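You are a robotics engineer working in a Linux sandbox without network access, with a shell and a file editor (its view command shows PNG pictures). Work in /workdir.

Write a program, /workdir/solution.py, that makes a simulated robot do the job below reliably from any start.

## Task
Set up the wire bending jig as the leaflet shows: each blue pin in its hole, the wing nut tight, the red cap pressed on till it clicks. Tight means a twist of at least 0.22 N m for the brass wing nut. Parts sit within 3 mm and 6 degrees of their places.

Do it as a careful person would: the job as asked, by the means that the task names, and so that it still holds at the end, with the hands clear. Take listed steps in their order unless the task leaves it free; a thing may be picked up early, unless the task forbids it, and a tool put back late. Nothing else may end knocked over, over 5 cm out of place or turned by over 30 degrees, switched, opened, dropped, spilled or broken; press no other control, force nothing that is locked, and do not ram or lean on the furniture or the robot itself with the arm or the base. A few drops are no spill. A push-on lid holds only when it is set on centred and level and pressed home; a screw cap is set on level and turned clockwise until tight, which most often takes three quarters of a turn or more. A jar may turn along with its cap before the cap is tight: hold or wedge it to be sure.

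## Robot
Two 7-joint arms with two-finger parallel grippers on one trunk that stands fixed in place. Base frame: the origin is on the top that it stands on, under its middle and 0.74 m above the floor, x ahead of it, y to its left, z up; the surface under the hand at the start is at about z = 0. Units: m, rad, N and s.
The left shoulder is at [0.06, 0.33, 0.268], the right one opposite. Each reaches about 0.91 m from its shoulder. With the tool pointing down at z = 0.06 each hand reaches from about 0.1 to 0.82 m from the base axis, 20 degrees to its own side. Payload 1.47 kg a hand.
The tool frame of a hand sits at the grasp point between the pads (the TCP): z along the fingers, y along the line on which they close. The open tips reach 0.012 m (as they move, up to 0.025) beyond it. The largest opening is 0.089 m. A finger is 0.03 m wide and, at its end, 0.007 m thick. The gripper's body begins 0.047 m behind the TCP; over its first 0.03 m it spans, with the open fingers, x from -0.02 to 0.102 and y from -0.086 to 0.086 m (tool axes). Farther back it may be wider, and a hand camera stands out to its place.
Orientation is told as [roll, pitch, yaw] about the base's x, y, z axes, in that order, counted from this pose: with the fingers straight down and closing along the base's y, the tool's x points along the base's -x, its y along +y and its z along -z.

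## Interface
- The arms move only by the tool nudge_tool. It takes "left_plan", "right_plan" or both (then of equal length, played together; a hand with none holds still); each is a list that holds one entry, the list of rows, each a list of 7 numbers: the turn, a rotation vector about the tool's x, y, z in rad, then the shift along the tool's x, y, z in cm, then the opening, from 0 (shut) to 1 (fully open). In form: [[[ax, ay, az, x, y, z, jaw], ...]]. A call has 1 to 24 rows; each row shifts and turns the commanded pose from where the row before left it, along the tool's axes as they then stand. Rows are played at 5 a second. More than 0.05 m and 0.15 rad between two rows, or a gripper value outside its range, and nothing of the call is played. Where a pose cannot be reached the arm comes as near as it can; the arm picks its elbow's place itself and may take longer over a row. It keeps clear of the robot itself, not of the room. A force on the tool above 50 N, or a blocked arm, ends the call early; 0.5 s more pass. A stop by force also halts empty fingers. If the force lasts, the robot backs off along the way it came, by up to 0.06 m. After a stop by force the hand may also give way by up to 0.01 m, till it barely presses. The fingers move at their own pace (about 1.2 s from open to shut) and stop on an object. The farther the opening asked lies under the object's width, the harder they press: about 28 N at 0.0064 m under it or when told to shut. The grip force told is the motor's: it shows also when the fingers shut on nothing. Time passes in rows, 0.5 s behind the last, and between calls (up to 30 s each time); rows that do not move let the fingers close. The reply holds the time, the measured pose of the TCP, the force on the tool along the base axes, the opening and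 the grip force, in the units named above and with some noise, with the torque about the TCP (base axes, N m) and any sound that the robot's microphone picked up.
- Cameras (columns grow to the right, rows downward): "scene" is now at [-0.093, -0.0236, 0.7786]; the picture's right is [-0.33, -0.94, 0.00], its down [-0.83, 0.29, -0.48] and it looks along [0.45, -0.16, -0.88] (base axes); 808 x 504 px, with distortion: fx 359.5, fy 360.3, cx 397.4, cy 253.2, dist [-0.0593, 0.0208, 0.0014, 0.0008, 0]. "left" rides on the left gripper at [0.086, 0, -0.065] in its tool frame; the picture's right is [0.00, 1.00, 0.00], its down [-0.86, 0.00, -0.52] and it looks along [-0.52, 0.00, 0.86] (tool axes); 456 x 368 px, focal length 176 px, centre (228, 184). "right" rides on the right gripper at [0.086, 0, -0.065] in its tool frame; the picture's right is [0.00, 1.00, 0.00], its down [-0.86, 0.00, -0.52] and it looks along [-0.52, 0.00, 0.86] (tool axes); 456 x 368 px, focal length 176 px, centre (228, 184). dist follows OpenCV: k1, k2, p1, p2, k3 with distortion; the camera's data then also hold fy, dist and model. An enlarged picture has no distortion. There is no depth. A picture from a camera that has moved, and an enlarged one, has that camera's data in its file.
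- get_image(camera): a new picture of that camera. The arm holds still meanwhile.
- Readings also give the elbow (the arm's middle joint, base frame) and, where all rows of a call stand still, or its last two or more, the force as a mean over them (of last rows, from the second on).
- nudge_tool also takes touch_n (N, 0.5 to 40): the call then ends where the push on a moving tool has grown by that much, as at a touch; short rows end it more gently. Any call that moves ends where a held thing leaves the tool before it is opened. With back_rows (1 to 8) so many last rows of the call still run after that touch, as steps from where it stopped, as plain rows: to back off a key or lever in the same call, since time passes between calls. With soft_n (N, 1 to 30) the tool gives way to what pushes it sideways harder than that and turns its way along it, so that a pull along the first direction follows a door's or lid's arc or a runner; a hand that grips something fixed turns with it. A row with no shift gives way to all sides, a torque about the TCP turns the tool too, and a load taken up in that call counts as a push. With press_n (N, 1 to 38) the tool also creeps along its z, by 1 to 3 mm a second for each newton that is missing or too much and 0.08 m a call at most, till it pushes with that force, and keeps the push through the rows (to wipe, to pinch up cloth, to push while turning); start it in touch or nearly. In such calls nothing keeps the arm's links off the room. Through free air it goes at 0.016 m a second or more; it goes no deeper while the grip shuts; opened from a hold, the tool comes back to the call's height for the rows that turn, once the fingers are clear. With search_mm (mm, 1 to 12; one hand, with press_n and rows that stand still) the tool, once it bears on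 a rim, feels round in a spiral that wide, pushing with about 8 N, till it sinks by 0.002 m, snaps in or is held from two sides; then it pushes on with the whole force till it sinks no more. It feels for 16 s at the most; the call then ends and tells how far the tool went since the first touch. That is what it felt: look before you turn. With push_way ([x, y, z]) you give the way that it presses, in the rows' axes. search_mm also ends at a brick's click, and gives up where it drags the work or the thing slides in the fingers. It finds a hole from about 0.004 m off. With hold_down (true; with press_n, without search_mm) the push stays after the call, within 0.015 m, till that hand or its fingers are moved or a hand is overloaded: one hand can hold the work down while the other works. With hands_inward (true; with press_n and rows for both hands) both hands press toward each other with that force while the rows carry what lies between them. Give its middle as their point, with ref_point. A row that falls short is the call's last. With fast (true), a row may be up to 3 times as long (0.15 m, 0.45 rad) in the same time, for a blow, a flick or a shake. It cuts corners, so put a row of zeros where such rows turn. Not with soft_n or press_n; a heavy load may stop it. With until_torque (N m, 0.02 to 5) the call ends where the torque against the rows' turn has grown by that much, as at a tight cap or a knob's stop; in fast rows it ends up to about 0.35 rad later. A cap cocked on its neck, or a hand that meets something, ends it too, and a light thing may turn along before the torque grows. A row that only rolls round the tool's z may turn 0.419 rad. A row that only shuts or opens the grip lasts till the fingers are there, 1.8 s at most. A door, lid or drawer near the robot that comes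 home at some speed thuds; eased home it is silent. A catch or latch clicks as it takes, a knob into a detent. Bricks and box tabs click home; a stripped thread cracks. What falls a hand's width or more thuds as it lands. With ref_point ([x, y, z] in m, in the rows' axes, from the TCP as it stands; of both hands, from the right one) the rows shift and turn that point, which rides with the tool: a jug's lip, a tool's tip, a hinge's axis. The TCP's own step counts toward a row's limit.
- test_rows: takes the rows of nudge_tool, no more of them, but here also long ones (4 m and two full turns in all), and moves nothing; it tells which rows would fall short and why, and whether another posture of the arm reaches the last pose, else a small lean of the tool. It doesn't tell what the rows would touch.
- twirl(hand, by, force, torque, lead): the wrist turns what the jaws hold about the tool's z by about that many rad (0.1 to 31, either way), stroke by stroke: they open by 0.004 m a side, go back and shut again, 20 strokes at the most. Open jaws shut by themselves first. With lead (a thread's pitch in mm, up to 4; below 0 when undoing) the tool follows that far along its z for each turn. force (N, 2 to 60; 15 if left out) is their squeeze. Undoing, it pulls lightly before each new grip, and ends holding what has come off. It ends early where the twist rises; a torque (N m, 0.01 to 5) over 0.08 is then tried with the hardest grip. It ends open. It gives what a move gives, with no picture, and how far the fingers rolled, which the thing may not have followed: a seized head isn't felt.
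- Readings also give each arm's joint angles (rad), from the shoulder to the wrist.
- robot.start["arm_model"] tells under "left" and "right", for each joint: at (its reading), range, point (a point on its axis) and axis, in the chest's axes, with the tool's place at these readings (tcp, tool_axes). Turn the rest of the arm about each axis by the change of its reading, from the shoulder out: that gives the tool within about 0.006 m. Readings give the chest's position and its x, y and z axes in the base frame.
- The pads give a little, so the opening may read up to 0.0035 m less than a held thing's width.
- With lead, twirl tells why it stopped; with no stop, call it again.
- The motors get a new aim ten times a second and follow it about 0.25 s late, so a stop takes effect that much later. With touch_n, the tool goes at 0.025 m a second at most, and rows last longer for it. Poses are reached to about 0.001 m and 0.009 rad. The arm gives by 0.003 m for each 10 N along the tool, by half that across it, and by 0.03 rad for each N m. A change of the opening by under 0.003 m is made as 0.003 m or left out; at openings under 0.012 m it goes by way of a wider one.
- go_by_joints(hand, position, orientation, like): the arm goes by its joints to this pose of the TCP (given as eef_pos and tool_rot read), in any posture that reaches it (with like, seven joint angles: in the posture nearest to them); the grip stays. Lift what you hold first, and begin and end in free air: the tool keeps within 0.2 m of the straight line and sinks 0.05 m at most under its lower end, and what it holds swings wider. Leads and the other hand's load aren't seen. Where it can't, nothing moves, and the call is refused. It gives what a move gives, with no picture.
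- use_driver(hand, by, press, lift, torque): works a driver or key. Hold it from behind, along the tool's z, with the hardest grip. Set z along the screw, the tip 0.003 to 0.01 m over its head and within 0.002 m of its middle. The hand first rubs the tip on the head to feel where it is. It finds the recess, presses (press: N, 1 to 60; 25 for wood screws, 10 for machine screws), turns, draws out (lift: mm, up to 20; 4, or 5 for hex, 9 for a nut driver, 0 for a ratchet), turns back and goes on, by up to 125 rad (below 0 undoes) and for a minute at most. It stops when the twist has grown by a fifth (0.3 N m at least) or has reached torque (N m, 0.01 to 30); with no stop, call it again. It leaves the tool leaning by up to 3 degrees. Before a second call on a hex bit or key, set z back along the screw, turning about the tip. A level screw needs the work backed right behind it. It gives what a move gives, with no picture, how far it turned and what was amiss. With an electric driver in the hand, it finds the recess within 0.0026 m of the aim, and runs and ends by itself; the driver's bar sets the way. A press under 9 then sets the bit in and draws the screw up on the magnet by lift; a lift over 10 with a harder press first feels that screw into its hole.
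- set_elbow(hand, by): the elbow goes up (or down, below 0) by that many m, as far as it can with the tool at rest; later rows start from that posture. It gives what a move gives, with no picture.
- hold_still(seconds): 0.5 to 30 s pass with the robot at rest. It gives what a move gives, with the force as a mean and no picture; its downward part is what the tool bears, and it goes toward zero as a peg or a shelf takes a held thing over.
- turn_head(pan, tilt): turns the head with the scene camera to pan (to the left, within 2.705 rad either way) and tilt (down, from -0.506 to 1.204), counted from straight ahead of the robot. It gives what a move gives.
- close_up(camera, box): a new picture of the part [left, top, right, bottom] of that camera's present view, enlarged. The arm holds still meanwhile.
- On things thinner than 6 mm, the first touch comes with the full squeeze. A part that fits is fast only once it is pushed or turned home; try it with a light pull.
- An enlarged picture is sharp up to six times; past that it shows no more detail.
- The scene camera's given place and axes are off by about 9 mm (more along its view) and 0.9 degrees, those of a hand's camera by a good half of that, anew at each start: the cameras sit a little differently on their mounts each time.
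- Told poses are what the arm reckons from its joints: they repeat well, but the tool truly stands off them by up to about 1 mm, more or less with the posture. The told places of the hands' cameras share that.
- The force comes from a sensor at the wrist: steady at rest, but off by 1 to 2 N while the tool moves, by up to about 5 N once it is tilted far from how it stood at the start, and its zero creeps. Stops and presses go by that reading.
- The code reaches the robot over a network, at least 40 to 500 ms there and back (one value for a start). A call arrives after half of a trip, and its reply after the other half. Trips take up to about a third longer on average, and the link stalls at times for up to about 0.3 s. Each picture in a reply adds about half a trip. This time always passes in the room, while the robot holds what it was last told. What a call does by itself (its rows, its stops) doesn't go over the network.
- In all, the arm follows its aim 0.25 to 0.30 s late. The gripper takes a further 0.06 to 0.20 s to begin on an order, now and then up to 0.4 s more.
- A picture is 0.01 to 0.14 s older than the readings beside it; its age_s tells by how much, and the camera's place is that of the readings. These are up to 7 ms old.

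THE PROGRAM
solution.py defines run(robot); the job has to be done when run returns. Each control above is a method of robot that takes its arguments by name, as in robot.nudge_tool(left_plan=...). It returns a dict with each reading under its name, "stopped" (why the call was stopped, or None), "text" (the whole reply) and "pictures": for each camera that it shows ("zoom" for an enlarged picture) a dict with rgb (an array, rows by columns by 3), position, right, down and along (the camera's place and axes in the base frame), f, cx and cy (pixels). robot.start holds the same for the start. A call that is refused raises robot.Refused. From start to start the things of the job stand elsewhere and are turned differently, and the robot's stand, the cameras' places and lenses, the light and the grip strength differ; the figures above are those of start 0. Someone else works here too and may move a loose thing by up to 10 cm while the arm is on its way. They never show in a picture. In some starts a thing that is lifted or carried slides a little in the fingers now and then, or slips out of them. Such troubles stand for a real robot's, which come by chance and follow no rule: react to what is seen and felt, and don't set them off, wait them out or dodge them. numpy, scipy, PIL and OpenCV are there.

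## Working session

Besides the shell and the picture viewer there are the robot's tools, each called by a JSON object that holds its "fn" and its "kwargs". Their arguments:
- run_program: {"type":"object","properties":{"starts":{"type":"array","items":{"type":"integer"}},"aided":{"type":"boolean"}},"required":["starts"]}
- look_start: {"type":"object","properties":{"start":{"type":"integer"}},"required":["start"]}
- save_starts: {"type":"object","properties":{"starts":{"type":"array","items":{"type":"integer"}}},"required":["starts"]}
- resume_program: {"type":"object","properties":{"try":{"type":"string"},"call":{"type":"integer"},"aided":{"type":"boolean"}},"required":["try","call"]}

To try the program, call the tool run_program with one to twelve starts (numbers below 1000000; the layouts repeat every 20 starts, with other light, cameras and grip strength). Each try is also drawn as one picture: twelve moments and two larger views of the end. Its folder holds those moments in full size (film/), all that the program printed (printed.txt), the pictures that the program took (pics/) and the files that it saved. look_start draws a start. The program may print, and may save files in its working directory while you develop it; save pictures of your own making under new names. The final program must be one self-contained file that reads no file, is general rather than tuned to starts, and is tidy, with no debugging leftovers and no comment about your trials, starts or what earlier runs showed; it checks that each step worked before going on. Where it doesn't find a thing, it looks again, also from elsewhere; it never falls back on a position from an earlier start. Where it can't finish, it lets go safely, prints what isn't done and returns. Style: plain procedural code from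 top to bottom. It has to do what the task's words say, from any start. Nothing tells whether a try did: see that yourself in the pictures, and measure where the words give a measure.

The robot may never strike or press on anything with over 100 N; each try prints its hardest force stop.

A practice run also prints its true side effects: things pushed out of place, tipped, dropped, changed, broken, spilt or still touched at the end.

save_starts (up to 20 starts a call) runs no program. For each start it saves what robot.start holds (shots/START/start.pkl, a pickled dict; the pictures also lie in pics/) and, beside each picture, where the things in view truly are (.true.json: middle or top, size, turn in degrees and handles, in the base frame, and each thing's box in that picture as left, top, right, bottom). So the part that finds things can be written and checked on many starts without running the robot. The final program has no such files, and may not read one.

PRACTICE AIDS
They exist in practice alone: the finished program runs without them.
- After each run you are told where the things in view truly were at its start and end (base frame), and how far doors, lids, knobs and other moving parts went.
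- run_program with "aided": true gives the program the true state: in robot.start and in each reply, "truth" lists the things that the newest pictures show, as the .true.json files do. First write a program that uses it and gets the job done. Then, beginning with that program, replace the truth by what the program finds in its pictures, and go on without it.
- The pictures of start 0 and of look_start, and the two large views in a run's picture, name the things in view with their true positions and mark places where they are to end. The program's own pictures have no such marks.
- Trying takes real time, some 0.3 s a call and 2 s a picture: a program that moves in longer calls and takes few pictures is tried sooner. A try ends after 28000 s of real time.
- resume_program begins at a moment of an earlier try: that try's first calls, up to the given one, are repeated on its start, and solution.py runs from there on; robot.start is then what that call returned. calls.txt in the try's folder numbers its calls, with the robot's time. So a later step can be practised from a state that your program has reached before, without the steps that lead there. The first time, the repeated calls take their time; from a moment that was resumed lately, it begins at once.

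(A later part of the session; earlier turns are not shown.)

```bash
cd /workdir; cat src/s03_pic.py src/s04_search.py
```

```text
# ---------------------------------------------------------------- pictures

def make_view(picture, camera, told):
    """A picture with its camera's pose as told and as corrected; tones are log brightness and two log colour ratios."""
    colours = cv2.GaussianBlur(picture["rgb"].astype(np.float32), (0, 0), 0.8) + 10
    logs = np.log(colours)
    tones = np.dstack([logs.mean(2), logs[..., [0, 2]] - logs[..., 1:2] - camera["balance"]])
    return dict(told=told, camera=told @ camera["mount"], f=picture["f"], centre=np.array([picture["cx"], picture["cy"]]) - 0.5,
                tones=tones.astype(np.float32), colours=colours, blockers=[], heights=None)


def project(view, points):
    local = apply(inverse(view["camera"]), points)
    return view["centre"] + view["f"] * local[..., :2] / np.maximum(local[..., 2:], 1e-3)


def sample(image, pixels):
    pixels = pixels.astype(np.float32)
    return cv2.remap(image, pixels[..., 0], pixels[..., 1], cv2.INTER_LINEAR, borderMode=cv2.BORDER_REPLICATE)


def in_frame(view, pixels, margin=2):
    rows, columns = view["tones"].shape[:2]
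    return ((pixels > margin) & (pixels < np.array([columns, rows]) - 1 - margin)).all(-1)


def unblocked(view, points):
    """Which points neither the fingers nor anything on the map hides in this view."""
    free, toward = np.ones(len(points), bool), view["camera"][:3, 3] - points
    for planes in view["blockers"]:
        enter, leave = ray_spans(planes, points, toward)
        free &= ~((enter < leave) & (leave > 0) & (enter < 1))
    if view["heights"] is not None:
        sights = points[:, None] + unit(toward)[:, None] * np.geomspace(3 * MM, 0.08, 20)[:, None]
        free &= (sights[..., 2] > height_at(view["heights"], sights) - MM).all(1)
    return free


def paint_map(view, paint):
    """How much each pixel looks like that paint, from 0 to 1."""
    if paint not in view:
        view[paint] = paint_of(view["tones"], paint).astype(np.float32)
    return view[paint]


def paint_of(tones, paint):
    light, red, blue = cv2.split(cv2.GaussianBlur(tones, (0, 0), 0.7))
    if paint == "blue":
        return ramp(blue - red, 0.4, 0.7) * ramp(blue, 0.1, 0.25)
    if paint == "green":
        return ramp(-red, 0.2, 0.4) * ramp(-blue, -0.05, 0.05)
    if paint == "red":
        return ramp(red + 0.8 * blue, 0.25, 0.5) * ramp(red, 0.3, 0.5)
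    if paint == "orange":
        return ramp(red, 0.4, 0.55)
    if paint == "yellow":
        return ramp(-blue - 1.3 * red, 0.25, 0.5) * ramp(red, -0.1, 0.0)
    if paint == "brass":
        return ramp(-blue - 1.3 * red, 0.12, 0.3) * ramp(red, -0.1, 0.0)
    around = np.median(light)
    neutral = ramp(np.hypot(red, blue), 0.3, 0.15)
    return neutral * (ramp(light - around, 0.05, 0.4) if paint == "white" else ramp(around - light, 0.0, 0.6))


# ---------------------------------------------------------------- fitting a shape to pictures

def edge_matches(model, frame, view, reach):
    """For each visible edge sample the best picture edge within reach (m) along its normal."""
    eye = view["camera"][:3, 3]
    index, outline = visible_edges(model, apply(inverse(frame), eye))
    points = apply(frame, model["at"][index])
    pixels = project(view, points)
    tangent = project(view, points + MM * model["along"][index] @ frame[:3, :3].T) - pixels
    scale = view["f"] / max(apply(inverse(view["camera"]), frame[:3, 3])[2], 0.05)
    size = length(tangent) / (scale * MM) * model["length"][index] / MM
    tangent = unit(tangent)
    normal = tangent[:, ::-1] * [1, -1]
    outward = project(view, points + MM * (model["n1"][index] + model["n2"][index]) @ frame[:3, :3].T) - pixels
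    normal *= np.where((normal * outward).sum(1) < 0, -1, 1)[:, None]
    keep = in_frame(view, pixels) & unblocked(view, points)
    if keep.sum() < 4:
        return None
    index, outline, points, pixels, tangent, normal, size = (a[keep] for a in (index, outline, points, pixels, tangent, normal, size))
    step = max(0.5, reach * scale / 10)
    gap = int(np.ceil(1.2 / step))
    count = int(np.ceil(reach * scale / step)) + 1
    offsets = np.arange(-count - gap, count + gap + 1) * step
    line = pixels[:, None] + offsets[None, :, None] * normal[:, None]
    spread = [tangent[:, None] * k * min(2.0, 0.4 * MM * scale) for k in (-1, 0, 1)]
    profile = sum(sample(view["colours"], line + s) for s in spread) @ np.array([[0.33, 1.3, 0], [0.33, -1.3, -1.3], [0.33, 0, 1.3]])
    change = length(profile[:, 2 * gap:] - profile[:, :-2 * gap])
    strength = change / profile[:, gap:-gap, 0]
    if "paint" in model:
        painted = sum(sample(paint_map(view, model["paint"]), line + s) for s in spread) / 3
        within, beyond = painted[:, :-2 * gap], painted[:, 2 * gap:]
        favour = (1 + np.clip(2 * (within - beyond), -0.7, 1.0)) * (1 - 0.5 * np.minimum(within, beyond))
        strength *= np.where((outline & model["painted"][index])[:, None], favour, 1)
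    offsets = offsets[gap:-gap]
    peak = (change[:, 1:-1] >= change[:, :-2]) & (change[:, 1:-1] > change[:, 2:])
    merit = np.where(peak, np.sqrt(strength[:, 1:-1]), 0) * np.exp(-(offsets[1:-1] / (reach * scale)) ** 2)
    rows, best = np.arange(len(merit)), merit.argmax(1) + 1
    before, top, after = change[rows, best - 1], change[rows, best], change[rows, best + 1]
    offset = offsets[best] + step * np.clip(0.5 * (before - after) / np.minimum(before - 2 * top + after, -1e-9), -1, 1)
    clarity = np.where(merit.max(1) > 0, ramp(strength[rows, best], 0.02, 0.12), 0)
    return dict(points=points, normal=normal, pixels=pixels, offset=offset, clarity=clarity, scale=scale,
                outline=outline, weight=size * np.where(outline, 1.0, 0.7))


def refine(model, frame, views, reaches=(3, 2, 1.4, 1, 0.7, 0.5, 0.5), hold=None):
    """Pull a pose onto the picture edges. hold is (pose, tolerances of turn and shift along the base axes)."""
    for reach in reaches:
        slopes, misses, weights = [], [], []
        for view in views:
            match = edge_matches(model, frame, view, reach * MM)
            if match is None:
                continue
            local = apply(inverse(view["camera"]), match["points"])
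            push = np.c_[match["normal"], -(match["normal"] * local[:, :2]).sum(1) / local[:, 2]] * view["f"] / local[:, 2:]
            push = push @ view["camera"][:3, :3].T / match["scale"]
            slopes.append(np.c_[np.cross(match["points"] - frame[:3, 3], push), push])
            misses.append(match["offset"] / match["scale"])
            weights.append(match["weight"] * match["clarity"])
        if not slopes:
            return frame
        slopes, misses, weights = np.vstack(slopes), np.concatenate(misses), np.concatenate(weights)
        noise = 0.35 * reach * MM
        stiffness, pull = np.diag(1 / np.array([0.3] * 3 + [0.01] * 3) ** 2), np.zeros(6)
        if hold is not None:
            firm = np.diag(1 / np.asarray(hold[1]) ** 2)
            stiffness = stiffness + firm
            pull = firm @ np.r_[turn_of(hold[0][:3, :3] @ frame[:3, :3].T), hold[0][:3, 3] - frame[:3, 3]]
        move = np.zeros(6)
        for _ in range(4):
            trust = 0.2 * weights / (1 + ((misses - slopes @ move) / noise) ** 2) / noise ** 2
            move = np.linalg.solve(slopes.T @ (slopes * trust[:, None]) + stiffness, slopes.T @ (trust * misses) + pull)
        frame = pose(frame[:3, 3] + move[3:], turn(move[:3]) @ frame[:3, :3])
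    return frame


def silhouette(view, solids):
    mask = np.zeros(view["tones"].shape[:2], np.uint8)
    for corners in solids:
        cv2.fillConvexPoly(mask, cv2.convexHull(project(view, corners).clip(-9000, 9000).round().astype(np.int32)), 1)
    return mask


def agreement(model, frame, views):
    """The lengths (mm) of a shape's edges that the pictures do and don't bear out; inner edges may well be too faint."""
    lengths = np.zeros(2)
    for view in views:
        blur = max(0.35 * MM, 1.3 * length(frame[:3, 3] - view["camera"][:3, 3]) / view["f"])
        match = edge_matches(model, frame, view, 1.5 * blur)
        if match is not None and match["outline"].any():
            near, outline = match["clarity"] * np.exp(-(match["offset"] / match["scale"] / blur) ** 2), match["outline"]
            inner = cKDTree(match["pixels"][outline]).query(match["pixels"])[0] / match["scale"] > MM + blur
            lengths += np.array([near * (outline | inner), (1 - near) * (outline + 0.3 * inner)]) @ match["weight"]
    return lengths


def settle(model, frame, views, tolerances):
    """The best of several fits that start at or near frame and keep to it within tolerances, and the share of its edges borne out."""
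    nudges = np.vstack([np.eye(6), -np.eye(6)]) * np.minimum(tolerances, [0.1] * 3 + [1.5 * MM] * 3)
    starts = [frame] + [pose(frame[:3, 3] + nudge[3:], turn(nudge[:3]) @ frame[:3, :3]) for nudge in nudges]
    fits = [refine(model, start, views, (1.4, 1, 0.7, 0.5), (frame, tolerances)) for start in starts]
    fits.append(refine(model, frame, views, hold=(frame, tolerances)))
    lengths = np.array([agreement(model, fit, views) for fit in fits])
    best = (lengths @ [1, -1]).argmax()
    return fits[best], lengths[best, 0] / max(lengths[best].sum(), 30.0)


def top_view(view, image, centre, half):
    """A map of the view spread on the level of centre, 2 mm to the cell (rows run along x), and the cells' places."""
    xs, ys = (centre[i] + np.arange(-half[i], half[i], 2 * MM) for i in (0, 1))
    points = np.dstack([*np.meshgrid(xs, ys, indexing="ij"), np.full((len(xs), len(ys)), centre[2])])
    pixels = project(view, points)
    return sample(image, pixels) * in_frame(view, pixels), points


def spot_plate(view, centre, half, yaws):
    """The plate's pose where its pattern of dark holes fits best, and how well."""
    light, points = top_view(view, view["tones"][..., 0], centre, half)
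    light = cv2.GaussianBlur(light, (0, 0), 1.0)
    around = np.min([np.roll(light, cells, axis) for cells in (-6, 6) for axis in (0, 1)], axis=0)
    dark = cv2.GaussianBlur(ramp(around - light, 0, 0.2), (0, 0), 1.0)
    best = (-1, None)
    for yaw in yaws:
        kernel = np.zeros((141, 141), np.float32)
        cells = np.round(HOLES @ about("z", yaw).T / (2 * MM)).astype(int) + 70
        kernel[cells[:, 0], cells[:, 1]] = 1 / len(HOLES)
        score = cv2.filter2D(dark, -1, kernel, borderType=cv2.BORDER_CONSTANT)
        if score.max() > best[0]:
            best = (score.max(), pose(points[np.unravel_index(score.argmax(), score.shape)], about("z", yaw)))
    return best


def find_holes(view, plate, holes, reach):
    """The numbers of the holes whose rims show within reach (m) of their expected places, and their pixels."""
    step, count = 0.25 * MM, int((HOLE_RADIUS + 2 * MM + reach) / (0.25 * MM))
    patch = (grid(*[np.arange(-count, count + 1)] * 2, [0]) * step).reshape(2 * count + 1, -1, 3)
    rim = length(patch)
    band = np.exp(-((rim - HOLE_RADIUS) / step) ** 2)
    kernels = [(band * patch[..., i] / np.maximum(rim, step) / band.sum()).astype(np.float32) for i in (0, 1)]
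    numbers, pixels = [], []
    for number, place in enumerate(holes):
        border = apply(plate, place + circle(HOLE_RADIUS / MM + 1, 0, count=8))
        if not (in_frame(view, project(view, border)).all() and unblocked(view, border).all()):
            continue
        light = cv2.GaussianBlur(sample(view["tones"][..., 0], project(view, apply(plate, place + patch))), (0, 0), 1.0)
        slopes = np.gradient(light)
        soften = np.hypot(*slopes) + 0.03
        score = sum(cv2.filter2D(s / soften, -1, k) for s, k in zip(slopes, kernels)) * (rim < reach)
        i, j = np.unravel_index(score.argmax(), score.shape)
        if score[i, j] > 0.3 and rim[i, j] < reach - 2 * step:
            top = np.maximum(score[i - 2:i + 3, j - 2:j + 3] - 0.8 * score[i, j], 0)
            middle = (patch[i - 2:i + 3, j - 2:j + 3] * top[..., None]).sum((0, 1)) / top.sum()
            numbers.append(number)
            pixels.append(project(view, apply(plate, place + middle)))
    return numbers, np.array(pixels).reshape(-1, 2)


def fit_holes(view, plate, holes, pixels):
    def misses(x):
        return (project(view, apply(plate @ pose(x[3:], turn(x[:3])), holes)) - pixels).ravel()
    x = least_squares(misses, np.zeros(6), loss="soft_l1", f_scale=0.3).x
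    return plate @ pose(x[3:], turn(x[:3]))


def trial_turns(symmetry):
    """Orientations that cover all the ways in which a part can lie."""
    if symmetry == "flat":
        return np.concatenate([about("z", np.radians(np.arange(0, 360, 2))) @ about("y", pitch) for pitch in (0, -0.1, 0.1)])
    axes = sphere_points(300 if symmetry in ("round", "ends") else 110)
    axes = np.vstack([UP, axes])
    axes = axes[axes[:, 2] > -0.05] if symmetry == "ends" else axes
    spins = {"half": np.arange(0, np.pi, np.pi / 10), "none": np.arange(0, 2 * np.pi, np.pi / 10)}.get(symmetry, [0.0])
    tilts = turn(unit(np.cross(UP, axes)) * np.arccos(axes[:, 2:]))
    return np.concatenate([tilts @ about("z", spin) for spin in spins])


def templates(model):
    """For many lines of sight: edge samples, points inside the painted outline and points just outside it."""
    if "templates" not in model:
        sights, rows, chance = sphere_points(260), [], np.random.default_rng(0)
        for sight in sights:
            index, outline = visible_edges(model, sight)
            size = model["length"][index] * np.linalg.norm(np.cross(model["along"][index], sight), axis=1) * np.where(outline, 1.0, 0.6)
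            edge = index[np.searchsorted(np.cumsum(size), (np.arange(40) + 0.5) / 40 * size.sum())]
            border = np.cumsum(size * (outline & model["painted"][index]) + 1e-9)
            rim = index[np.searchsorted(border, (np.arange(14) + 0.5) / 14 * border[-1])]
            out = unit(np.cross(model["along"][rim], sight))
            out *= np.sign((out * (model["n1"][rim] + model["n2"][rim])).sum(1))[:, None]
            rows.append((model["at"][edge], model["along"][edge], model["at"][rim] - 2.2 * MM * out, model["at"][rim] + 2.2 * MM * out))
        model["templates"] = (cKDTree(sights), *(np.array(column) for column in zip(*rows)))
    return model["templates"]


def evidence(view, paint, centre, count):
    """The view re-aimed at centre, a mm to the pixel: eight maps of edges by direction, then paint and its lack."""
    eye = view["camera"][:3, 3]
    sight = unit(centre - eye)
    right = unit(np.cross(view["camera"][:3, 1], sight))
    axes = np.array([right, np.cross(sight, right), sight])
    steps = (np.arange(-2 * count, 2 * count + 2) - 0.5) * 0.5 * MM
    pixels = project(view, centre + steps[None, :, None] * axes[0] + steps[:, None, None] * axes[1])
    inside = in_frame(view, pixels).astype(np.float32)
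    tones = cv2.GaussianBlur(sample(view["tones"], pixels), (0, 0), 0.8)
    down, across = np.gradient(tones, axis=(0, 1))
    xx, xy, yy = (across * across).sum(2), (across * down).sum(2), (down * down).sum(2)
    heading, strength = 0.5 * np.arctan2(2 * xy, xx - yy), np.sqrt(xx + yy)
    strength = ramp(strength - 0.8 * cv2.GaussianBlur(strength, (0, 0), 3), 0.0, 0.03) * inside
    size, spread = (2 * count + 1,) * 2, cv2.getStructuringElement(cv2.MORPH_ELLIPSE, (5, 5))
    maps = [cv2.GaussianBlur(cv2.dilate((strength * np.cos(heading - k * np.pi / 8) ** 8).astype(np.float32), spread), (0, 0), 1.5) for k in range(8)]
    painted = sample(paint_map(view, paint), pixels) * inside
    maps += [painted, 1 - painted]
    return np.array([cv2.resize(m, size, interpolation=cv2.INTER_AREA) for m in maps]), axes, np.linalg.norm(centre - eye)


def search(model, views, centre, spread, count=10):
    """The few most promising poses of a part within spread (m) of centre."""
    turns = trial_turns(model["symmetry"])
    tree, edges, tangents, inner, outer = templates(model)
    reach = int(spread / (2 * MM))
    half = int(model["radius"] / MM * 1.3) + 4 * reach + 6
    places = grid(*[np.arange(-reach, reach + 1)] * 3) * 2 * MM
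    places = places[length(places) <= spread]
    total = np.zeros((len(turns), len(places)), np.float32)
    for view in views:
        maps, axes, distance = evidence(view, model["paint"], centre, half)
        nearest = tree.query(-axes[2] @ turns)[1]
        local = np.concatenate([edges[nearest], inner[nearest], outer[nearest]], 1) @ (axes @ turns).transpose(0, 2, 1)
        cells = np.round(local[..., :2] * distance / (distance + local[..., 2:]) / MM).astype(int).clip(2 * reach - half, half - 2 * reach) + half - 2 * reach
        flat = tangents[nearest] @ (axes @ turns).transpose(0, 2, 1)
        layer = np.c_[np.round(np.arctan2(flat[..., 0], -flat[..., 1]) * 8 / np.pi).astype(int) % 8,
                      np.full(inner[nearest].shape[:2], 8), np.full(outer[nearest].shape[:2], 9)]
        windows = np.lib.stride_tricks.sliding_window_view(maps, (4 * reach + 1,) * 2, axis=(1, 2))
        response = np.zeros((len(turns), 4 * reach + 1, 4 * reach + 1), np.float32)
        for k in range(layer.shape[1]):
            response += windows[layer[:, k], cells[:, k, 1], cells[:, k, 0]]
        shifts = np.round(places @ axes[:2].T / MM).astype(int).clip(-2 * reach, 2 * reach) + 2 * reach
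        total += response[:, shifts[:, 1], shifts[:, 0]]
    chosen = []
    for number in np.argsort(-total.max(1))[:300]:
        frame = pose(centre + places[total[number].argmax()], turns[number])
        if all(turn_apart(model, frame, other) > 0.45 for other in chosen):
            chosen.append(frame)
            if len(chosen) == count:
                break
    return chosen


def turn_apart(model, a, b):
    """The angle between two poses of a part, its symmetry aside."""
    if model["symmetry"] in ("round", "ends"):
        angle = angle_between(a[:3, 2], b[:3, 2])
        return min(angle, np.pi - angle) if model["symmetry"] == "ends" else angle
    spins = (0, np.pi) if model["symmetry"] == "half" else (0,)
    return min(np.linalg.norm(turn_of(a[:3, :3].T @ b[:3, :3] @ about("z", spin))) for spin in spins)


def likeness(model, frame, views):
    """From 0 to 1: how well the pictures bear out a part's edges, the paint within its outline and the lack of it without."""
    tree, _, _, inner, outer = templates(model)
    contrasts = []
    for view in views:
        nearest = tree.query(unit(apply(inverse(frame), view["camera"][:3, 3])))[1]
        inside, outside = apply(frame, inner[nearest]), apply(frame, outer[nearest])
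        seen = in_frame(view, project(view, inside)) & unblocked(view, (inside + outside) / 2)
        painted = sample(paint_map(view, model["paint"]), project(view, np.array([inside, outside])))
        contrasts += list((painted[0] - painted[1])[seen])
    found, missed = agreement(model, frame, views)
    return found / max(found + missed, 45.0) * (0.4 + 0.6 * ramp(np.sum(contrasts) / max(len(contrasts), 6), 0.0, 0.5))


def landings(model, frame, view, floor):
    """The poses along the line of sight at which a part comes to lie on the floor map."""
    frames = shifted(frame, np.arange(-80, 60)[:, None] * MM * unit(frame[:3, 3] - view["camera"][:3, 3]))
    clear = headroom(floor, frames, model["corners"]) > -0.5 * MM
    return list(frames[:-1][clear[:-1] & ~clear[1:]]) or [frame]


def locate(model, views, centre, spread, floor=None):
    """The pose of a part near centre that fits the views best, and its likeness. With a floor map, one view will do."""
    def polish(frame, reaches):
        if floor is None:
            return refine(model, frame, views, reaches)
        for reach in reaches:
            frame = min(landings(model, frame, views[0], floor), key=lambda other: apart(other, frame))
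            frame = refine(model, frame, views, [reach], hold=(frame, [9, 9, 9, 9, 9, MM]))
        return frame

    def merit(frame):
        upright = floor is not None and abs(frame[2, 2]) > 0.995
        return agreement(model, frame, views) @ [1.0 + 0.08 * upright, -1.0]

    frames = search(model, views, centre, spread)
    if floor is not None:
        frames = [landing for frame in frames for landing in landings(model, frame, views[0], floor)]
    frames = sorted((polish(frame, (4, 3, 2, 1.4, 1)) for frame in frames), key=merit)
    best = max((polish(frame, (2, 1.4, 1, 0.7, 0.5)) for frame in frames[-3:]), key=merit)
    if floor is None:
        best = settle(model, best, views, [1.0] * 3 + [0.02] * 3)[0]
    return best, likeness(model, best, views)
```

```bash
cd /workdir; cat src/s05_arm.py src/s06_move.py
```

```text
# ---------------------------------------------------------------- the room as a map of heights, a mm to the cell

MAP_CORNER = np.array([-0.2, -0.95])
MAP_CELLS = (1050, 1900)
SIDE_ROOMS = (2, 5, 10)
UNSEEN = [box((680, 860), (-950, 950), (0, 1500)), box((150, 680), (-800, 800), (0, 140))]


def stamp(heights, corners):
    """Raise the map to the top of a solid."""
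    low = np.clip(((corners.min(0)[:2] - MAP_CORNER) / MM).astype(int), 0, MAP_CELLS)
    high = np.clip(((corners.max(0)[:2] - MAP_CORNER) / MM).astype(int) + 2, 0, MAP_CELLS)
    cells = grid(np.arange(low[0], high[0]), np.arange(low[1], high[1]), [0]) * MM + np.r_[MAP_CORNER, 0]
    enter, leave = ray_spans(faces(corners), cells, UP[None])
    patch = heights[low[0]:high[0], low[1]:high[1]]
    np.maximum(patch, np.where(enter < leave, leave, 0).reshape(patch.shape), out=patch)


def height_at(heights, points):
    cells = ((points[..., :2] - MAP_CORNER) / MM + 0.5).astype(int)
    return heights[cells[..., 0].clip(0, MAP_CELLS[0] - 1), cells[..., 1].clip(0, MAP_CELLS[1] - 1)]


def disc(radius):
    return cv2.getStructuringElement(cv2.MORPH_ELLIPSE, (2 * radius + 1,) * 2)


def solids_of(job, without=None):
    """The solids of every known part but one."""
    return [apply(part["frame"], corners) for part in job["parts"] if part is not without and part["frame"] is not None
            for corners in PARTS[part["kind"]]["solids"]]


def heights_of(job, without=None):
    heights = job["ground"].copy()
    for corners in solids_of(job, without):
        stamp(heights, corners)
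    return heights


def room_of(job, without=None):
    """The map as it is, widened by each of SIDE_ROOMS, and widened by the radius of an arm."""
    heights = heights_of(job, without)
    near = np.dstack([cv2.dilate(heights, disc(side)) for side in SIDE_ROOMS])
    wide = cv2.resize(cv2.dilate(near[::10, ::10, -1], disc(5)), MAP_CELLS[::-1], interpolation=cv2.INTER_NEAREST)
    return dict(bare=heights, near=near, wide=wide)


def headroom(heights, frames, points, needs=0.0):
    """For each frame, the least height of its points over the map."""
    placed = apply(frames, points)
    return (placed[..., 2] - height_at(heights, placed) - needs).min(-1)


# ---------------------------------------------------------------- the arms

DOWNWARD = np.diag([-1.0, 1.0, -1.0])
MAST = (np.array([[0.0, 0.0, 0.0]]), np.array([[-0.06, 0.0, 0.8]]), np.array([0.06]))
LINK_RADII = np.array([0.06, 0.06, 0.06, 0.055, 0.06, 0.055, 0.055, 0.05, 0.045])
PARKING = np.array([1.1, -0.25, -2.8, 1.75, 0.0, 1.2, 0.0])


def facing(yaw, pitch=0.0):
    """The tool's axes with its camera on the side that yaw points away from, raised by pitch."""
    return about("z", yaw) @ about("y", pitch) @ DOWNWARD


def arm_of(start, hand):
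    model, chest = start["arm_model"][hand], pose(start["chest position"], np.array(start["chest axes"]).T)
    axes = unit(np.array(model["axis"]) @ chest[:3, :3].T)
    return dict(hand=hand, at=np.array(model["at"]), limits=np.array(model["range"]), points=apply(chest, model["point"]),
                axes=axes, crosses=np.cross(np.eye(3), axes[:, None]),
                tool=chest @ pose(model["tcp"], np.array(model["tool_axes"]).T))


def chain(arm, angles):
    """For rows of joint angles: the tool's poses, and a point on each joint's axis with its direction."""
    change = (angles - arm["at"])[..., None, None]
    turns = np.eye(3) + np.sin(change) * arm["crosses"] + (1 - np.cos(change)) * (arm["crosses"] @ arm["crosses"])
    turned, offset, points, axes = np.tile(np.eye(3), (len(angles), 1, 1)), 0, [], []
    for joint in range(7):
        points.append(turned @ arm["points"][joint] + offset)
        axes.append(turned @ arm["axes"][joint])
        turned = turned @ turns[:, joint]
        offset = points[-1] - turned @ arm["points"][joint]
    return pose(offset, turned) @ arm["tool"], np.stack(points, 1), np.stack(axes, 1)


def plain_posture(arm, tools):
    """A first guess of the joint angles: the elbow up, the arm turned toward the wrist."""
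    wrists = tools[:, :3, 3] - 0.25 * tools[:, :3, 2] - arm["points"][0]
    angles = np.tile([0.0, -0.2, 0.0, 2.1, 0.0, 1.1, 0.0], (len(tools), 1))
    angles[:, 0] = np.arctan2(wrists[:, 1], wrists[:, 0]) * arm["axes"][0, 2]
    reached, _, axes = chain(arm, angles)
    angles[:, 6] = np.arctan2((np.cross(reached[:, :3, 1], tools[:, :3, 1]) * axes[:, 6]).sum(1),
                              (reached[:, :3, 1] * tools[:, :3, 1]).sum(1))
    return angles


def solve(arm, tools, near=None):
    """Joint angles for a stack of tool poses, and which of them reach their pose well within the joints' ranges."""
    angles = plain_posture(arm, tools) if near is None else np.tile(near, (len(tools), 1))
    damping = np.diag([1, 1, 4, 1, 2, 1, 1]) * 2e-4
    for _ in range(16):
        reached, points, axes = chain(arm, angles)
        miss = np.c_[tools[:, :3, 3] - reached[:, :3, 3], 0.3 * turn_of(tools[:, :3, :3] @ np.swapaxes(reached[:, :3, :3], 1, 2))]
        slopes = np.concatenate([np.cross(axes, reached[:, None, :3, 3] - points), 0.3 * axes], 2)
        step = np.linalg.solve(slopes @ np.swapaxes(slopes, 1, 2) + damping, slopes @ miss[..., None])[..., 0]
        angles = angles + step / np.maximum(np.abs(step).max(1, keepdims=True) / 0.4, 1)
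    if near is None:
        angles[:, 6] = (angles[:, 6] + np.pi) % (2 * np.pi) - np.pi
    slack = np.minimum(angles - arm["limits"][:, 0], arm["limits"][:, 1] - angles).min(1)
    return angles, (length(miss) < MM) & (slack > 0.08)


def skeleton(arm, angles):
    """The tool's poses and the ends of the arm's links, from its foot to its flange."""
    tools, points, axes = chain(arm, angles)
    bend = points[:, 4] + axes[:, 4] * ((points[:, 3] - points[:, 4]) * axes[:, 4]).sum(1, keepdims=True)
    upward, aside = points[:, 2] - points[:, 0], points[:, 0] + 0.075 * axes[:, 1] * arm["axes"][0, 2]
    ends = [points[:, 0] * [1, 1, 0], points[:, 0], aside, aside + 0.4 * upward, points[:, 0] + 0.7 * upward, points[:, 3], bend, points[:, 4],
            tools[:, :3, 3] - 0.27 * tools[:, :3, 2], tools[:, :3, 3] - 0.17 * tools[:, :3, 2]]
    return tools, np.stack(ends, 1)


def gaps(points, starts, ends, radii):
    """Distances from points (..., n, 3) to the nearest of some capsules (..., m, 3)."""
    spans, offsets = (ends - starts)[..., None, :, :], points[..., None, :] - starts[..., None, :, :]
    share = np.clip((offsets * spans).sum(-1) / (spans * spans).sum(-1), 0, 1)
    return (length(offsets - share[..., None] * spans) - radii).min(-1)


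def arm_room(job, hand, angles, room):
    """For rows of joint angles, how far the arm keeps off the room, itself and the parked other arm."""
    other = job[other_hand(hand)]
    tools, ends = skeleton(job[hand], angles)
    parked = skeleton(other, PARKING[None])[1][0]
    starts, stops, radii = np.vstack([parked[:-1], MAST[0]]), np.vstack([parked[1:], MAST[1]]), np.r_[LINK_RADII, MAST[2]]
    links = np.concatenate([ends[:, 5:], (ends[:, 4:-1] + ends[:, 5:]) / 2], 1)
    girths = np.tile(LINK_RADII[4:], 2)
    gripper = apply(tools, gripper_points(0.02, WIDEST)[0][::16])
    own = ends[:, :5], ends[:, 1:6], LINK_RADII[:5]
    return np.min([(links[..., 2] - height_at(room["wide"], links) - girths).min(1),
                   (gaps(links, starts, stops, radii) - girths).min(1), gaps(gripper, starts, stops, radii).min(1),
                   gaps(gripper, *own).min(1), (gaps(ends[:, 7:], *own) - LINK_RADII[6:]).min(1)], axis=0)


def other_hand(hand):
    return HANDS[1 - HANDS.index(hand)]


def reach_costs(job, hand, tools, room):
    """How awkward each tool pose is for the hand, there and a little above (infinite if out of reach), and its angles."""
    costs = np.zeros(len(tools))
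    for lift in (0.07, 0.0):
        angles, reached = solve(job[hand], shifted(tools, lift * UP))
        spare = arm_room(job, hand, angles, room)
        costs += np.where(reached & (spare > 0.008), 2 * ramp(spare, 0.05, 0.008), np.inf)
    costs += 1.5 * ramp(np.abs(angles[:, 5]), 0.35, 0.1) + ramp(np.abs(angles[:, 6]), 2.4, 3.0) + 0.3 * np.abs(angles[:, 4])
    costs += 1.5 * ramp(length(tools[:, :2, 3] - job[hand]["points"][0, :2]), 0.45, 0.85)
    for who, tool in job["refused"]:
        alike = (apart(tools, tool) < 0.1) & (length(turn_of(tools[:, :3, :3] @ tool[:3, :3].T)) < 0.5)
        costs += 4 * alike * (who == hand)
    return costs, angles


# ---------------------------------------------------------------- moving

def note(job, reply):
    job["now"] = reply
    job["snaps"] += "snap" in str(reply.get("heard"))
    return reply


def tool_of(job, hand):
    now = job["now"]
    return pose(now[hand + "_eef_pos"], Rotation.from_euler("xyz", now[hand + "_tool_rot"]).as_matrix() @ DOWNWARD)


def joints_of(job, hand):
    return np.array(job["now"][hand + "_joint angles"])


def opening_of(job, hand):
    return job["now"][hand + "_opening"]


def play(job, hand, rows, **options):
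    """Play rows of a turn (rad) and a shift (m) in the tool's axes with the opening last asked; returns the reply."""
    plan = [[*map(float, row[:3]), *map(float, 100 * np.array(row[3:])), float(job[hand]["jaw"] / WIDEST)] for row in rows]
    return note(job, job["robot"].nudge_tool(**{hand + "_plan": [plan]}, **options))


def slide(job, hand, goal, pace=0.03, **options):
    """Move the tool straight to goal by pace (m) a row; tells whether it got there."""
    arm = job[hand]
    spin, way = turn_of(arm["aim"][:3, :3].T @ goal[:3, :3]), goal[:3, 3] - arm["aim"][:3, 3]
    count = int(np.clip(np.ceil(max(length(way) / pace, length(spin) / 0.12)), 1, 24))
    rows = [[*spin / count, *way / count @ arm["aim"][:3, :3] @ turn(spin * k / count)] for k in range(count)]
    stopped = play(job, hand, rows, **options)["stopped"]
    there = not stopped and apart(tool_of(job, hand), goal) < 3 * MM
    arm["aim"] = goal if there else tool_of(job, hand)
    return there


def rise(job, hand, by, pace=0.03):
    return slide(job, hand, shifted(job[hand]["aim"], by * UP), pace)


def set_jaw(job, hand, opening):
    """Open or shut the fingers and wait for them."""
    if opening != job[hand]["jaw"]:
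        job[hand]["jaw"] = min(opening, WIDEST)
        play(job, hand, np.zeros((3, 6)))


def swing(job, hand, goal, angles):
    """Go by the joints to goal; tells whether the tool got there."""
    orientation = Rotation.from_matrix(goal[:3, :3] @ DOWNWARD).as_euler("xyz")
    try:
        reply = note(job, job["robot"].go_by_joints(hand=hand, position=goal[:3, 3].tolist(),
                                                    orientation=orientation.tolist(), like=angles.tolist()))
    except job["robot"].Refused:
        return False
    there = not reply["stopped"] and apart(tool_of(job, hand), goal) < 3 * MM
    job[hand]["aim"] = goal if there else tool_of(job, hand)
    return there


def swing_is_clear(job, hand, start, end, room):
    """Whether the joints can go straight from start to end with gripper, load and arm clear of everything."""
    arm = job[hand]
    path = np.linspace(start, end, int(np.abs(end - start).max() / 0.03) + 3)
    points = gripper_points(round(opening_of(job, hand), 2))[0]
    if arm["held"] is not None:
        points = np.vstack([points, apply(arm["hold"], PARTS[arm["held"]["kind"]]["skin"])])
    return (headroom(room["near"][..., -1], chain(arm, path)[0], points).min() > 0.014
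            and arm_room(job, hand, path, room).min() > 0)


def legs(arm, start, end):
    """A straight move of the joints, cut into pieces in which the tool strays little from a line."""
    places = chain(arm, np.linspace(start, end, 21))[0][:, :3, 3]
    stray = gaps(places, places[:1], places[-1:] + 1e-6, 0.0).max() / 0.13
    sink = (min(places[0, 2], places[-1, 2]) - places[:, 2].min()) / 0.03
    angles = np.linspace(start, end, int(np.sqrt(max(stray, sink))) + 2)[1:]
    return list(zip(chain(arm, angles)[0], angles))


def route(job, hand, goal, angles, room):
    """The lowest clear way to goal: a pose straight above the tool, then poses to go to by the joints with their angles."""
    arm, here, joints = job[hand], job[hand]["aim"], joints_of(job, hand)
    levels = np.arange(0.0, 0.36, 0.025)
    starts, ends = (shifted(tool, np.maximum(levels - tool[2, 3], 0)[:, None] * UP) for tool in (here, goal))
    (first, first_fine), (last, last_fine) = solve(arm, starts, joints), solve(arm, ends, angles)
    first_fine |= apart(starts, here) == 0
    for k in np.flatnonzero(first_fine & last_fine):
        if swing_is_clear(job, hand, first[k], last[k], room):
            return starts[k], legs(arm, first[k], last[k])[:-1] + [(ends[k], last[k])]
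    for posture in ([-0.2, 0.0, 2.1, 0.0, 1.1], [-0.4, 0.0, 1.9, 0.0, 1.55]):
        for share in (0.5, 0.2, 0.8):
            middle = np.r_[(joints[0] + joints[2]) * (1 - share) + (angles[0] + angles[2]) * share, posture, (joints[6] + angles[6]) / 2]
            up = next((k for k in np.flatnonzero(first_fine) if swing_is_clear(job, hand, first[k], middle, room)), None)
            down = next((k for k in np.flatnonzero(last_fine) if swing_is_clear(job, hand, middle, last[k], room)), None)
            if up is not None and down is not None:
                return starts[up], legs(arm, first[up], middle) + legs(arm, middle, last[down])[:-1] + [(ends[down], last[down])]
    return None, []


def travel(job, hand, goal, angles, room):
    """Take the tool through free air to goal, the other arm parked first; tells whether it got there."""
    if goal is not job[hand]["park"]:
        park(job, other_hand(hand))
    job[hand]["parked"] = False
    above, stages = route(job, hand, goal, angles, room)
    there = (above is not None
             and (apart(above, job[hand]["aim"]) < MM or slide(job, hand, above))
             and all(swing(job, hand, *stage) for stage in stages)
             and (apart(goal, job[hand]["aim"]) < MM or slide(job, hand, goal, 0.02)))
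    if not there:
        job["refused"].append((hand, goal))
    return there


def park(job, hand):
    """Swing an arm out to its own side, clear of the work and of the scene camera's view."""
    arm = job[hand]
    if not arm["parked"] and not travel(job, hand, arm["park"], PARKING, room_of(job)):
        rise(job, hand, max(0.3 - arm["aim"][2, 3], 0.02))
        if not swing(job, hand, arm["park"], PARKING):
            raise RuntimeError(f"the {hand} arm cannot get out of the way")
    arm["parked"] = True


def new_job(robot):
    job = dict(robot=robot, now=robot.start, refused=[], mirages=[], snaps=0, ground=np.zeros(MAP_CELLS, np.float32),
               parts=[dict(kind=kind, frame=None, done=None, rest=np.inf, fails=0) for _, kind, _ in STEPS])
    for corners in UNSEEN:
        stamp(job["ground"], corners)
    for name in HANDS + ("scene",):
        picture = robot.start["pictures"][name]
        lens = dict(f=picture["f"], centre=np.array([picture["cx"], picture["cy"]]), size=np.array(picture["rgb"].shape[1::-1]))
        job[name] = dict(lens=lens, mount=np.eye(4), balance=np.zeros(2))
    for hand in HANDS:
        arm = arm_of(robot.start, hand)
        job[hand].update(arm, park=chain(arm, PARKING[None])[0][0], parked=False, aim=tool_of(job, hand), jaw=WIDEST, held=None)
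    return job
```

```bash
cd /workdir; cat src/s07_look.py src/s08_survey.py
```

```text
# ---------------------------------------------------------------- taking pictures

def enlarge(job, name, told, target, half):
    """An enlarged picture of half (m) to each side of target, from a camera that is told to be at that pose."""
    whole = dict(job[name]["lens"], camera=told @ job[name]["mount"])
    reach = np.clip(half * whole["f"] / length(target - told[:3, 3]) / whole["size"][0], 1 / 12, 1 / 2) * whole["size"]
    middle = np.clip(project(whole, target), reach, whole["size"] - reach)
    reply = job["robot"].close_up(camera=name, box=[int(round(v)) for v in (*(middle - reach), *(middle + reach))])
    return make_view(reply["pictures"]["zoom"], job[name], told)


def hand_view(job, hand, target, half, heights=None):
    note(job, job["robot"].hold_still(seconds=0.5))
    tool = tool_of(job, hand)
    blockers = [faces(apply(tool, solid)) for solid in finger_solids(opening_of(job, hand))[:4]]
    return dict(enlarge(job, hand, tool @ LENS, target, half), blockers=blockers, heights=heights)


def scene_view(job, target, half, heights=None):
    return dict(enlarge(job, "scene", job["scene"]["told"], target, half), heights=heights)


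def looking_at(target, axes, distance):
    """The tool poses with these axes from which the hand's camera looks straight at target."""
    return pose(target - axes @ (LENS[:3, 3] + distance * LENS[:3, 2]), axes)


# ---------------------------------------------------------------- the plate, the cameras' mounts and the surroundings

def read_plate(view, rough):
    """The plate's pose by this picture alone, the holes that show and their pixels."""
    plate = spot_plate(view, rough[:3, 3], (0.16, 0.18), turn_of(rough[:3, :3])[2] + np.radians([-2, 0, 2]))[1]
    for reach, least in ((7 * MM, 10), (5 * MM, 10), (2.5 * MM, 21)):
        numbers, pixels = find_holes(view, plate, HOLES, reach)
        if len(numbers) < least:
            return None
        plate = fit_holes(view, plate, HOLES[numbers], pixels)
    return plate, HOLES[numbers], pixels


def set_balance(camera, view, plate):
    """The plate is grey: its colour in the picture gives the camera's colour cast."""
    camera["balance"] = camera["balance"] + np.median(sample(view["tones"], project(view, apply(plate, BLANKS))[None])[0, :, 1:], 0)


def find_plate(job):
    """The plate's rough pose from the scene camera, looked for with the head turned several ways."""
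    for pan in (0.0, 0.3, -0.3):
        note(job, job["robot"].turn_head(pan=pan, tilt=1.07))
        picture = job["robot"].get_image(camera="scene")["pictures"]["scene"]
        axes = Rotation.from_matrix(np.array([picture["right"], picture["down"], picture["along"]]).T).as_matrix()
        job["scene"]["told"] = pose(picture["position"], axes)
        middle = about("z", pan) @ np.array([0.37, 0.0, PLATE_TOP])
        view = scene_view(job, middle, 0.4)
        score, plate = spot_plate(view, middle, (0.25, 0.36), np.radians(np.arange(-20, 21, 2)))
        if score > 0.6:
            return plate
    raise RuntimeError("the plate is nowhere to be seen")


def map_of(job, fixtures, extras):
    heights = np.zeros(MAP_CELLS, np.float32)
    for corners in [apply(job["plate"], solid) for solid in fixtures] + extras:
        stamp(heights, corners)
    return heights


def find_leaflet(job):
    """The room that the leaflet and its prop take up, by the bright outline of the sheet."""
    view = scene_view(job, apply(job["plate"], [0.25, 0, 0.1]), 0.4)
    places = grid(np.arange(0.12, 0.24, 3 * MM), np.arange(-0.22, 0.22, 4 * MM), np.radians(np.arange(-6, 7, 2)))
    frames = job["plate"] @ pose(places * [1, 1, 0] + (3 * MM - PLATE_TOP) * UP, about("z", places[:, 2]) @ about("y", 0.515))
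    outlines = [np.vstack([grid([0], np.arange(-180, 181, 40), [-out, 302 + out]), grid([0], [-210 - out, 210 + out], np.arange(20, 300, 40))])
                for out in (-2, 2)]
    inside, outside = (sample(view["tones"][..., 0], project(view, apply(frames, outline * MM))) for outline in outlines)
    rough = frames[(inside - outside).clip(0, 0.3).mean(1).argmax()]
    sheet = refine(LEAFLET, rough, [view], (4, 3, 2, 2), hold=(rough, [0.01, 0.005, 0.03, 0.01, 0.01, MM]))
    corners = apply(sheet, LEAFLET["corners"])
    return np.vstack([corners, corners * [1, 1, 0] + [0.06, 0, 0]])


def add_cloth(job):
    """Put the shirt beside the board on the map, as a heap that rises steeply from its orange outline."""
    middle = apply(job["plate"], [-0.03, 0.63, -0.033])
    view = scene_view(job, middle, 0.35)
    orange, points = top_view(view, paint_map(view, "orange"), middle, (0.24, 0.195))
    outline = cv2.morphologyEx(cv2.morphologyEx((orange > 0.5).astype(np.uint8), cv2.MORPH_OPEN, disc(4)), cv2.MORPH_CLOSE, disc(12))
    heap = np.minimum(1.5 * 2 * MM * cv2.distanceTransform(outline, cv2.DIST_L2, 5), 0.13).repeat(2, 0).repeat(2, 1)
    low = ((points[0, 0, :2] - MAP_CORNER) / MM).astype(int)
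    patch = job["ground"][low[0]:low[0] + heap.shape[0], low[1]:low[1] + heap.shape[1]]
    np.maximum(patch, heap[:patch.shape[0], :patch.shape[1]], out=patch)


def calibrate_hand(job, hand):
    """Look at the plate from several sides and solve for the camera's mount and the plate's pose, which is returned."""
    arm, room, sights = job[hand], room_of(job), []
    middle = apply(job["plate"], hole(2, 2))
    outward = np.arctan2(*(arm["points"][0] - middle)[1::-1])
    for yaw, pitch, aside in ((-2.0, 0, 0), (-1.0, 0.6, 0), (0, 0, 0.06), (0, 0, -0.06), (1.0, 0.6, 0), (2.0, 0, 0),
                              (1, 0, 0), (-1, 0, 0), (0, -0.25, 0)):
        axes = facing(outward + yaw, pitch)
        tool = looking_at(middle + aside * axes[:, 1], axes, 0.22)
        costs, angles = reach_costs(job, hand, tool[None], room)
        if len(sights) < 6 and np.isfinite(costs[0]) and travel(job, hand, tool, angles[0], room):
            view = hand_view(job, hand, middle, 0.15)
            reading = read_plate(view, job["plate"])
            if reading is not None:
                sights.append((view, *reading))
    if len(sights) < 4:
        raise RuntimeError(f"the {hand} camera cannot make out the plate")

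    def poses(x):
        return pose(x[3:6], turn(x[:3])), job["plate"] @ pose((x[6], x[7], 0), about("z", x[8]))

    def misses(x):
        mount, plate = poses(x)
        return np.concatenate([(project(dict(view, camera=view["told"] @ mount), apply(plate, holes)) - pixels).ravel()
                               for view, _, holes, pixels in sights] + [x[:3] * 150])

    arm["mount"], plate = poses(least_squares(misses, np.zeros(9), loss="soft_l1", x_scale=0.01).x)
    set_balance(arm, *sights[0][:2])
    return plate


def calibrate_scene(job):
    """Correct the scene camera's mount by the plate, whose pose the hands have measured."""
    view = scene_view(job, job["plate"][:3, 3], 0.2)
    reading = read_plate(view, job["plate"])
    if reading is None:
        raise RuntimeError("the scene camera cannot make out the plate")

    def misses(x):
        seen = project(dict(view, camera=view["told"] @ pose(x[3:], turn(x[:3]))), apply(job["plate"], reading[1]))
        return np.r_[(seen - reading[2]).ravel() / 0.15, x[:3] / 0.02, x[3:] / 0.01]

    x = least_squares(misses, np.zeros(6), loss="soft_l1", x_scale=0.01).x
    job["scene"]["mount"] = pose(x[3:], turn(x[:3]))
    set_balance(job["scene"], view, reading[0])


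def get_bearings(job):
    """Measure the plate and the cameras, and map all that stays where it is."""
    for hand in HANDS:
        park(job, hand)
    job["plate"] = find_plate(job)
    unknown = [box((-200, 150), (-480, 480), (-36, 30)), box((-200, 200), (430, 800), (-36, 100)),
               np.vstack([box((130, 360), (-350, 350), (-36, -35)), box((270, 360), (-350, 350), (-36, 245))])]
    job["ground"] = map_of(job, FIXTURES, [apply(job["plate"], solid) for solid in unknown])
    left, right = (calibrate_hand(job, hand) for hand in HANDS)
    job["plate"] = pose((left + right)[:3, 3] / 2, turn(turn_of(left[:3, :3]) / 2 + turn_of(right[:3, :3]) / 2))
    park(job, HANDS[-1])
    calibrate_scene(job)
    job["leaflet"] = find_leaflet(job)
    job["ground"] = map_of(job, FIXTURES, [job["leaflet"]])
    job["floor"] = cv2.erode(map_of(job, FIXTURES[:2], [job["leaflet"]]), disc(2))
    add_cloth(job)


# ---------------------------------------------------------------- finding the parts

SURE, DOUBTFUL = 0.75, 0.4


def next_seed(job, kind, views, tried):
    """The plainest spot of a part's paint that nothing known accounts for and that is not near one tried, with its view."""
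    paint, known = PARTS[kind]["paint"], solids_of(job)
    if paint in ("white", "black"):
        known += [job["leaflet"], apply(job["plate"], LABEL)]
    best = (0.02, None, None)
    for view in views:
        unknown = paint_map(view, paint) * (1 - cv2.dilate(silhouette(view, known), disc(2)))
        spots, points = top_view(view, unknown, job["plate"][:3, 3] * [1, 1, 0] + [-0.04, 0, 0.022], (0.34, 0.72))
        score = cv2.GaussianBlur(spots, (0, 0), 4) - cv2.GaussianBlur(spots, (0, 0), 9)
        peaks = (score == cv2.dilate(score, disc(5))) & (score > 0.02) & (height_at(job["ground"], points) < 0.07)
        for point, value in zip(points[peaks], score[peaks]):
            value *= ramp(np.abs(project(view, point) / view["tones"].shape[1::-1] - 0.5).max(), 0.52, 0.4)
            if value > best[0] and all(length(point - other) > 0.012 for other in tried):
                best = (value, point, view)
    return best[1:]


def adopt(job, kind, frame):
    """Note a find as a missing part of its kind, unless it lies within something known."""
    if (all(part["frame"] is None or apart(part["frame"], frame) > 0.011 for part in job["parts"])
            and all(what != kind or apart(mirage, frame) > 0.015 for what, mirage in job["mirages"])
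            and frame[2, 3] > height_at(job["ground"], frame[:3, 3])):
        for part in missing(job, kind)[:1]:
            part["frame"] = frame


def missing(job, kind):
    return [part for part in job["parts"] if part["kind"] == kind and part["frame"] is None]


def spot_parts(job, views, least=DOUBTFUL):
    """Give a rough pose to each part that has none and shows in one of the views, the plainest finds first."""
    finds = []
    for kind, model in PARTS.items():
        tried = []
        while missing(job, kind) and len(tried) < 10:
            point, view = next_seed(job, kind, views, tried)
            if point is None:
                break
            tried.append(point)
            frame, fit = locate(model, [view], point, 0.012, job["floor"])
            if fit > SURE:
                adopt(job, kind, frame)
            elif fit > least:
                finds.append((fit, kind, frame))
    for _, kind, frame in sorted(finds, key=lambda find: -find[0]):
        adopt(job, kind, frame)


def loose_parts(job):
    return [part for part in job["parts"] if part["frame"] is not None and not part["done"]]


def survey(job, least=DOUBTFUL):
    """Look the bench over from the head: forget the parts that have left their places and find the missing ones."""
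    for hand in HANDS:
        park(job, hand)
    views = [scene_view(job, apply(job["plate"], [x, y, -0.03]), 0.25, job["ground"]) for x in (-0.13, 0.1) for y in (0.4, 0, -0.38)]
    for part in loose_parts(job):
        model = PARTS[part["kind"]]
        view = min(views, key=lambda view: length(project(view, part["frame"][:3, 3]) - np.array(view["tones"].shape[1::-1]) / 2))
        if likeness(model, refine(model, part["frame"], [view], (3, 2, 1), hold=(part["frame"], [0.1] * 3 + [3 * MM] * 3)), [view]) < DOUBTFUL:
            part["frame"] = None
    spot_parts(job, views, least)


def viewpoints(job, target, distance, room, heights, points):
    """Ways to look at target, each a cost, a hand, a tool pose and joint angles; hidden points make one dearer."""
    axes = np.concatenate([facing(np.radians(np.arange(0, 360, 30)), pitch) for pitch in (-0.2, 0.1, 0.5)])
    tools, ways = looking_at(target, axes, distance), []
    hidden = np.array([1 - unblocked(dict(camera=tool @ LENS, blockers=[], heights=heights), points).mean() for tool in tools])
    clear = headroom(room["near"][..., -1], tools, gripper_points(WIDEST)[0]) > 0.02
    for hand in HANDS:
        costs, angles = reach_costs(job, hand, tools, room)
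        costs += 6 * hidden + 0.7 * job[hand]["parked"]
        ways += [(costs[k], hand, tools[k], angles[k]) for k in np.flatnonzero(np.isfinite(costs) & clear)]
    return ways


def sweep(job, kind):
    """Search the bench with the hands' cameras, the places hidden from the head first, until a part of that kind shows."""
    spots = [(-0.2, 0.33), (-0.2, -0.33), (0.15, 0.33), (0.15, 0), (0, 0), (-0.02, 0.3), (-0.02, -0.3), (-0.2, 0), (0.15, -0.33),
             (-0.1, 0.55), (0.1, 0.55), (-0.1, -0.55), (0.1, -0.55), (-0.34, 0.15), (-0.34, -0.15)]
    room, wanted = room_of(job), len(missing(job, kind))
    for x, y in spots:
        target = apply(job["plate"], [x, y, -0.02])
        ways = viewpoints(job, target, 0.3, room, job["ground"], target + grid([-0.08, 0.08], [-0.08, 0.08], [0.01]))
        for _, hand, tool, angles in sorted(ways, key=lambda way: way[0] - 3 * (way[2] @ LENS)[2, 2] ** 2)[:3]:
            if len(missing(job, kind)) == wanted and travel(job, hand, tool, angles, room):
                set_jaw(job, hand, WIDEST)
                spot_parts(job, [hand_view(job, hand, target, 0.2, job["ground"])], SURE - 0.15)
                break


def close_views(job, part, count=2):
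    """Pictures of a part from a hand's camera, from directions well apart."""
    model, target = PARTS[part["kind"]], part["frame"][:3, 3]
    room, heights, views = room_of(job), heights_of(job, part), []
    points = apply(part["frame"], model["skin"])
    points = points[points[:, 2] >= np.median(points[:, 2])] + 3 * MM * UP
    half = max(0.075, 1.3 * model["radius"])
    ways = viewpoints(job, target, 0.19 if half < 0.1 else 0.26, room, heights, points)

    def price(way):
        sight = (way[2] @ LENS)[:3, 2]
        alike = sum(ramp(angle_between(sight, target - view["camera"][:3, 3]), 1.1, 0.3) for view in views)
        return way[0] + 5 * alike + 0.7 * job[way[1]]["parked"] + 0.1 * np.abs(way[3] - joints_of(job, way[1])).max()

    for _ in range(min(count + 4, len(ways))):
        _, hand, tool, angles = ways.pop(min(range(len(ways)), key=lambda k: price(ways[k])))
        if len(views) < count and travel(job, hand, tool, angles, room):
            set_jaw(job, hand, WIDEST)
            views.append(hand_view(job, hand, target, half, heights))
    return views


def inspect(job, part):
    """Measure a part and its neighbours from close by; tells whether it is there."""
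    views = close_views(job, part)
    if len(views) < 2:
        return False
    for other in sorted(loose_parts(job), key=lambda other: apart(other["frame"], part["frame"]))[::-1]:
        model = PARTS[other["kind"]]
        if apart(other["frame"], part["frame"]) < 0.06:
            heights = heights_of(job, other)
            frame, fit = locate(model, [dict(view, heights=heights) for view in views], other["frame"][:3, 3], 0.016)
            if fit > 0.5:
                other["frame"] = squared_up(model, frame)
    if fit <= 0.5:
        job["mirages"].append((part["kind"], part["frame"]))
        part["frame"] = None
    return fit > 0.5
```

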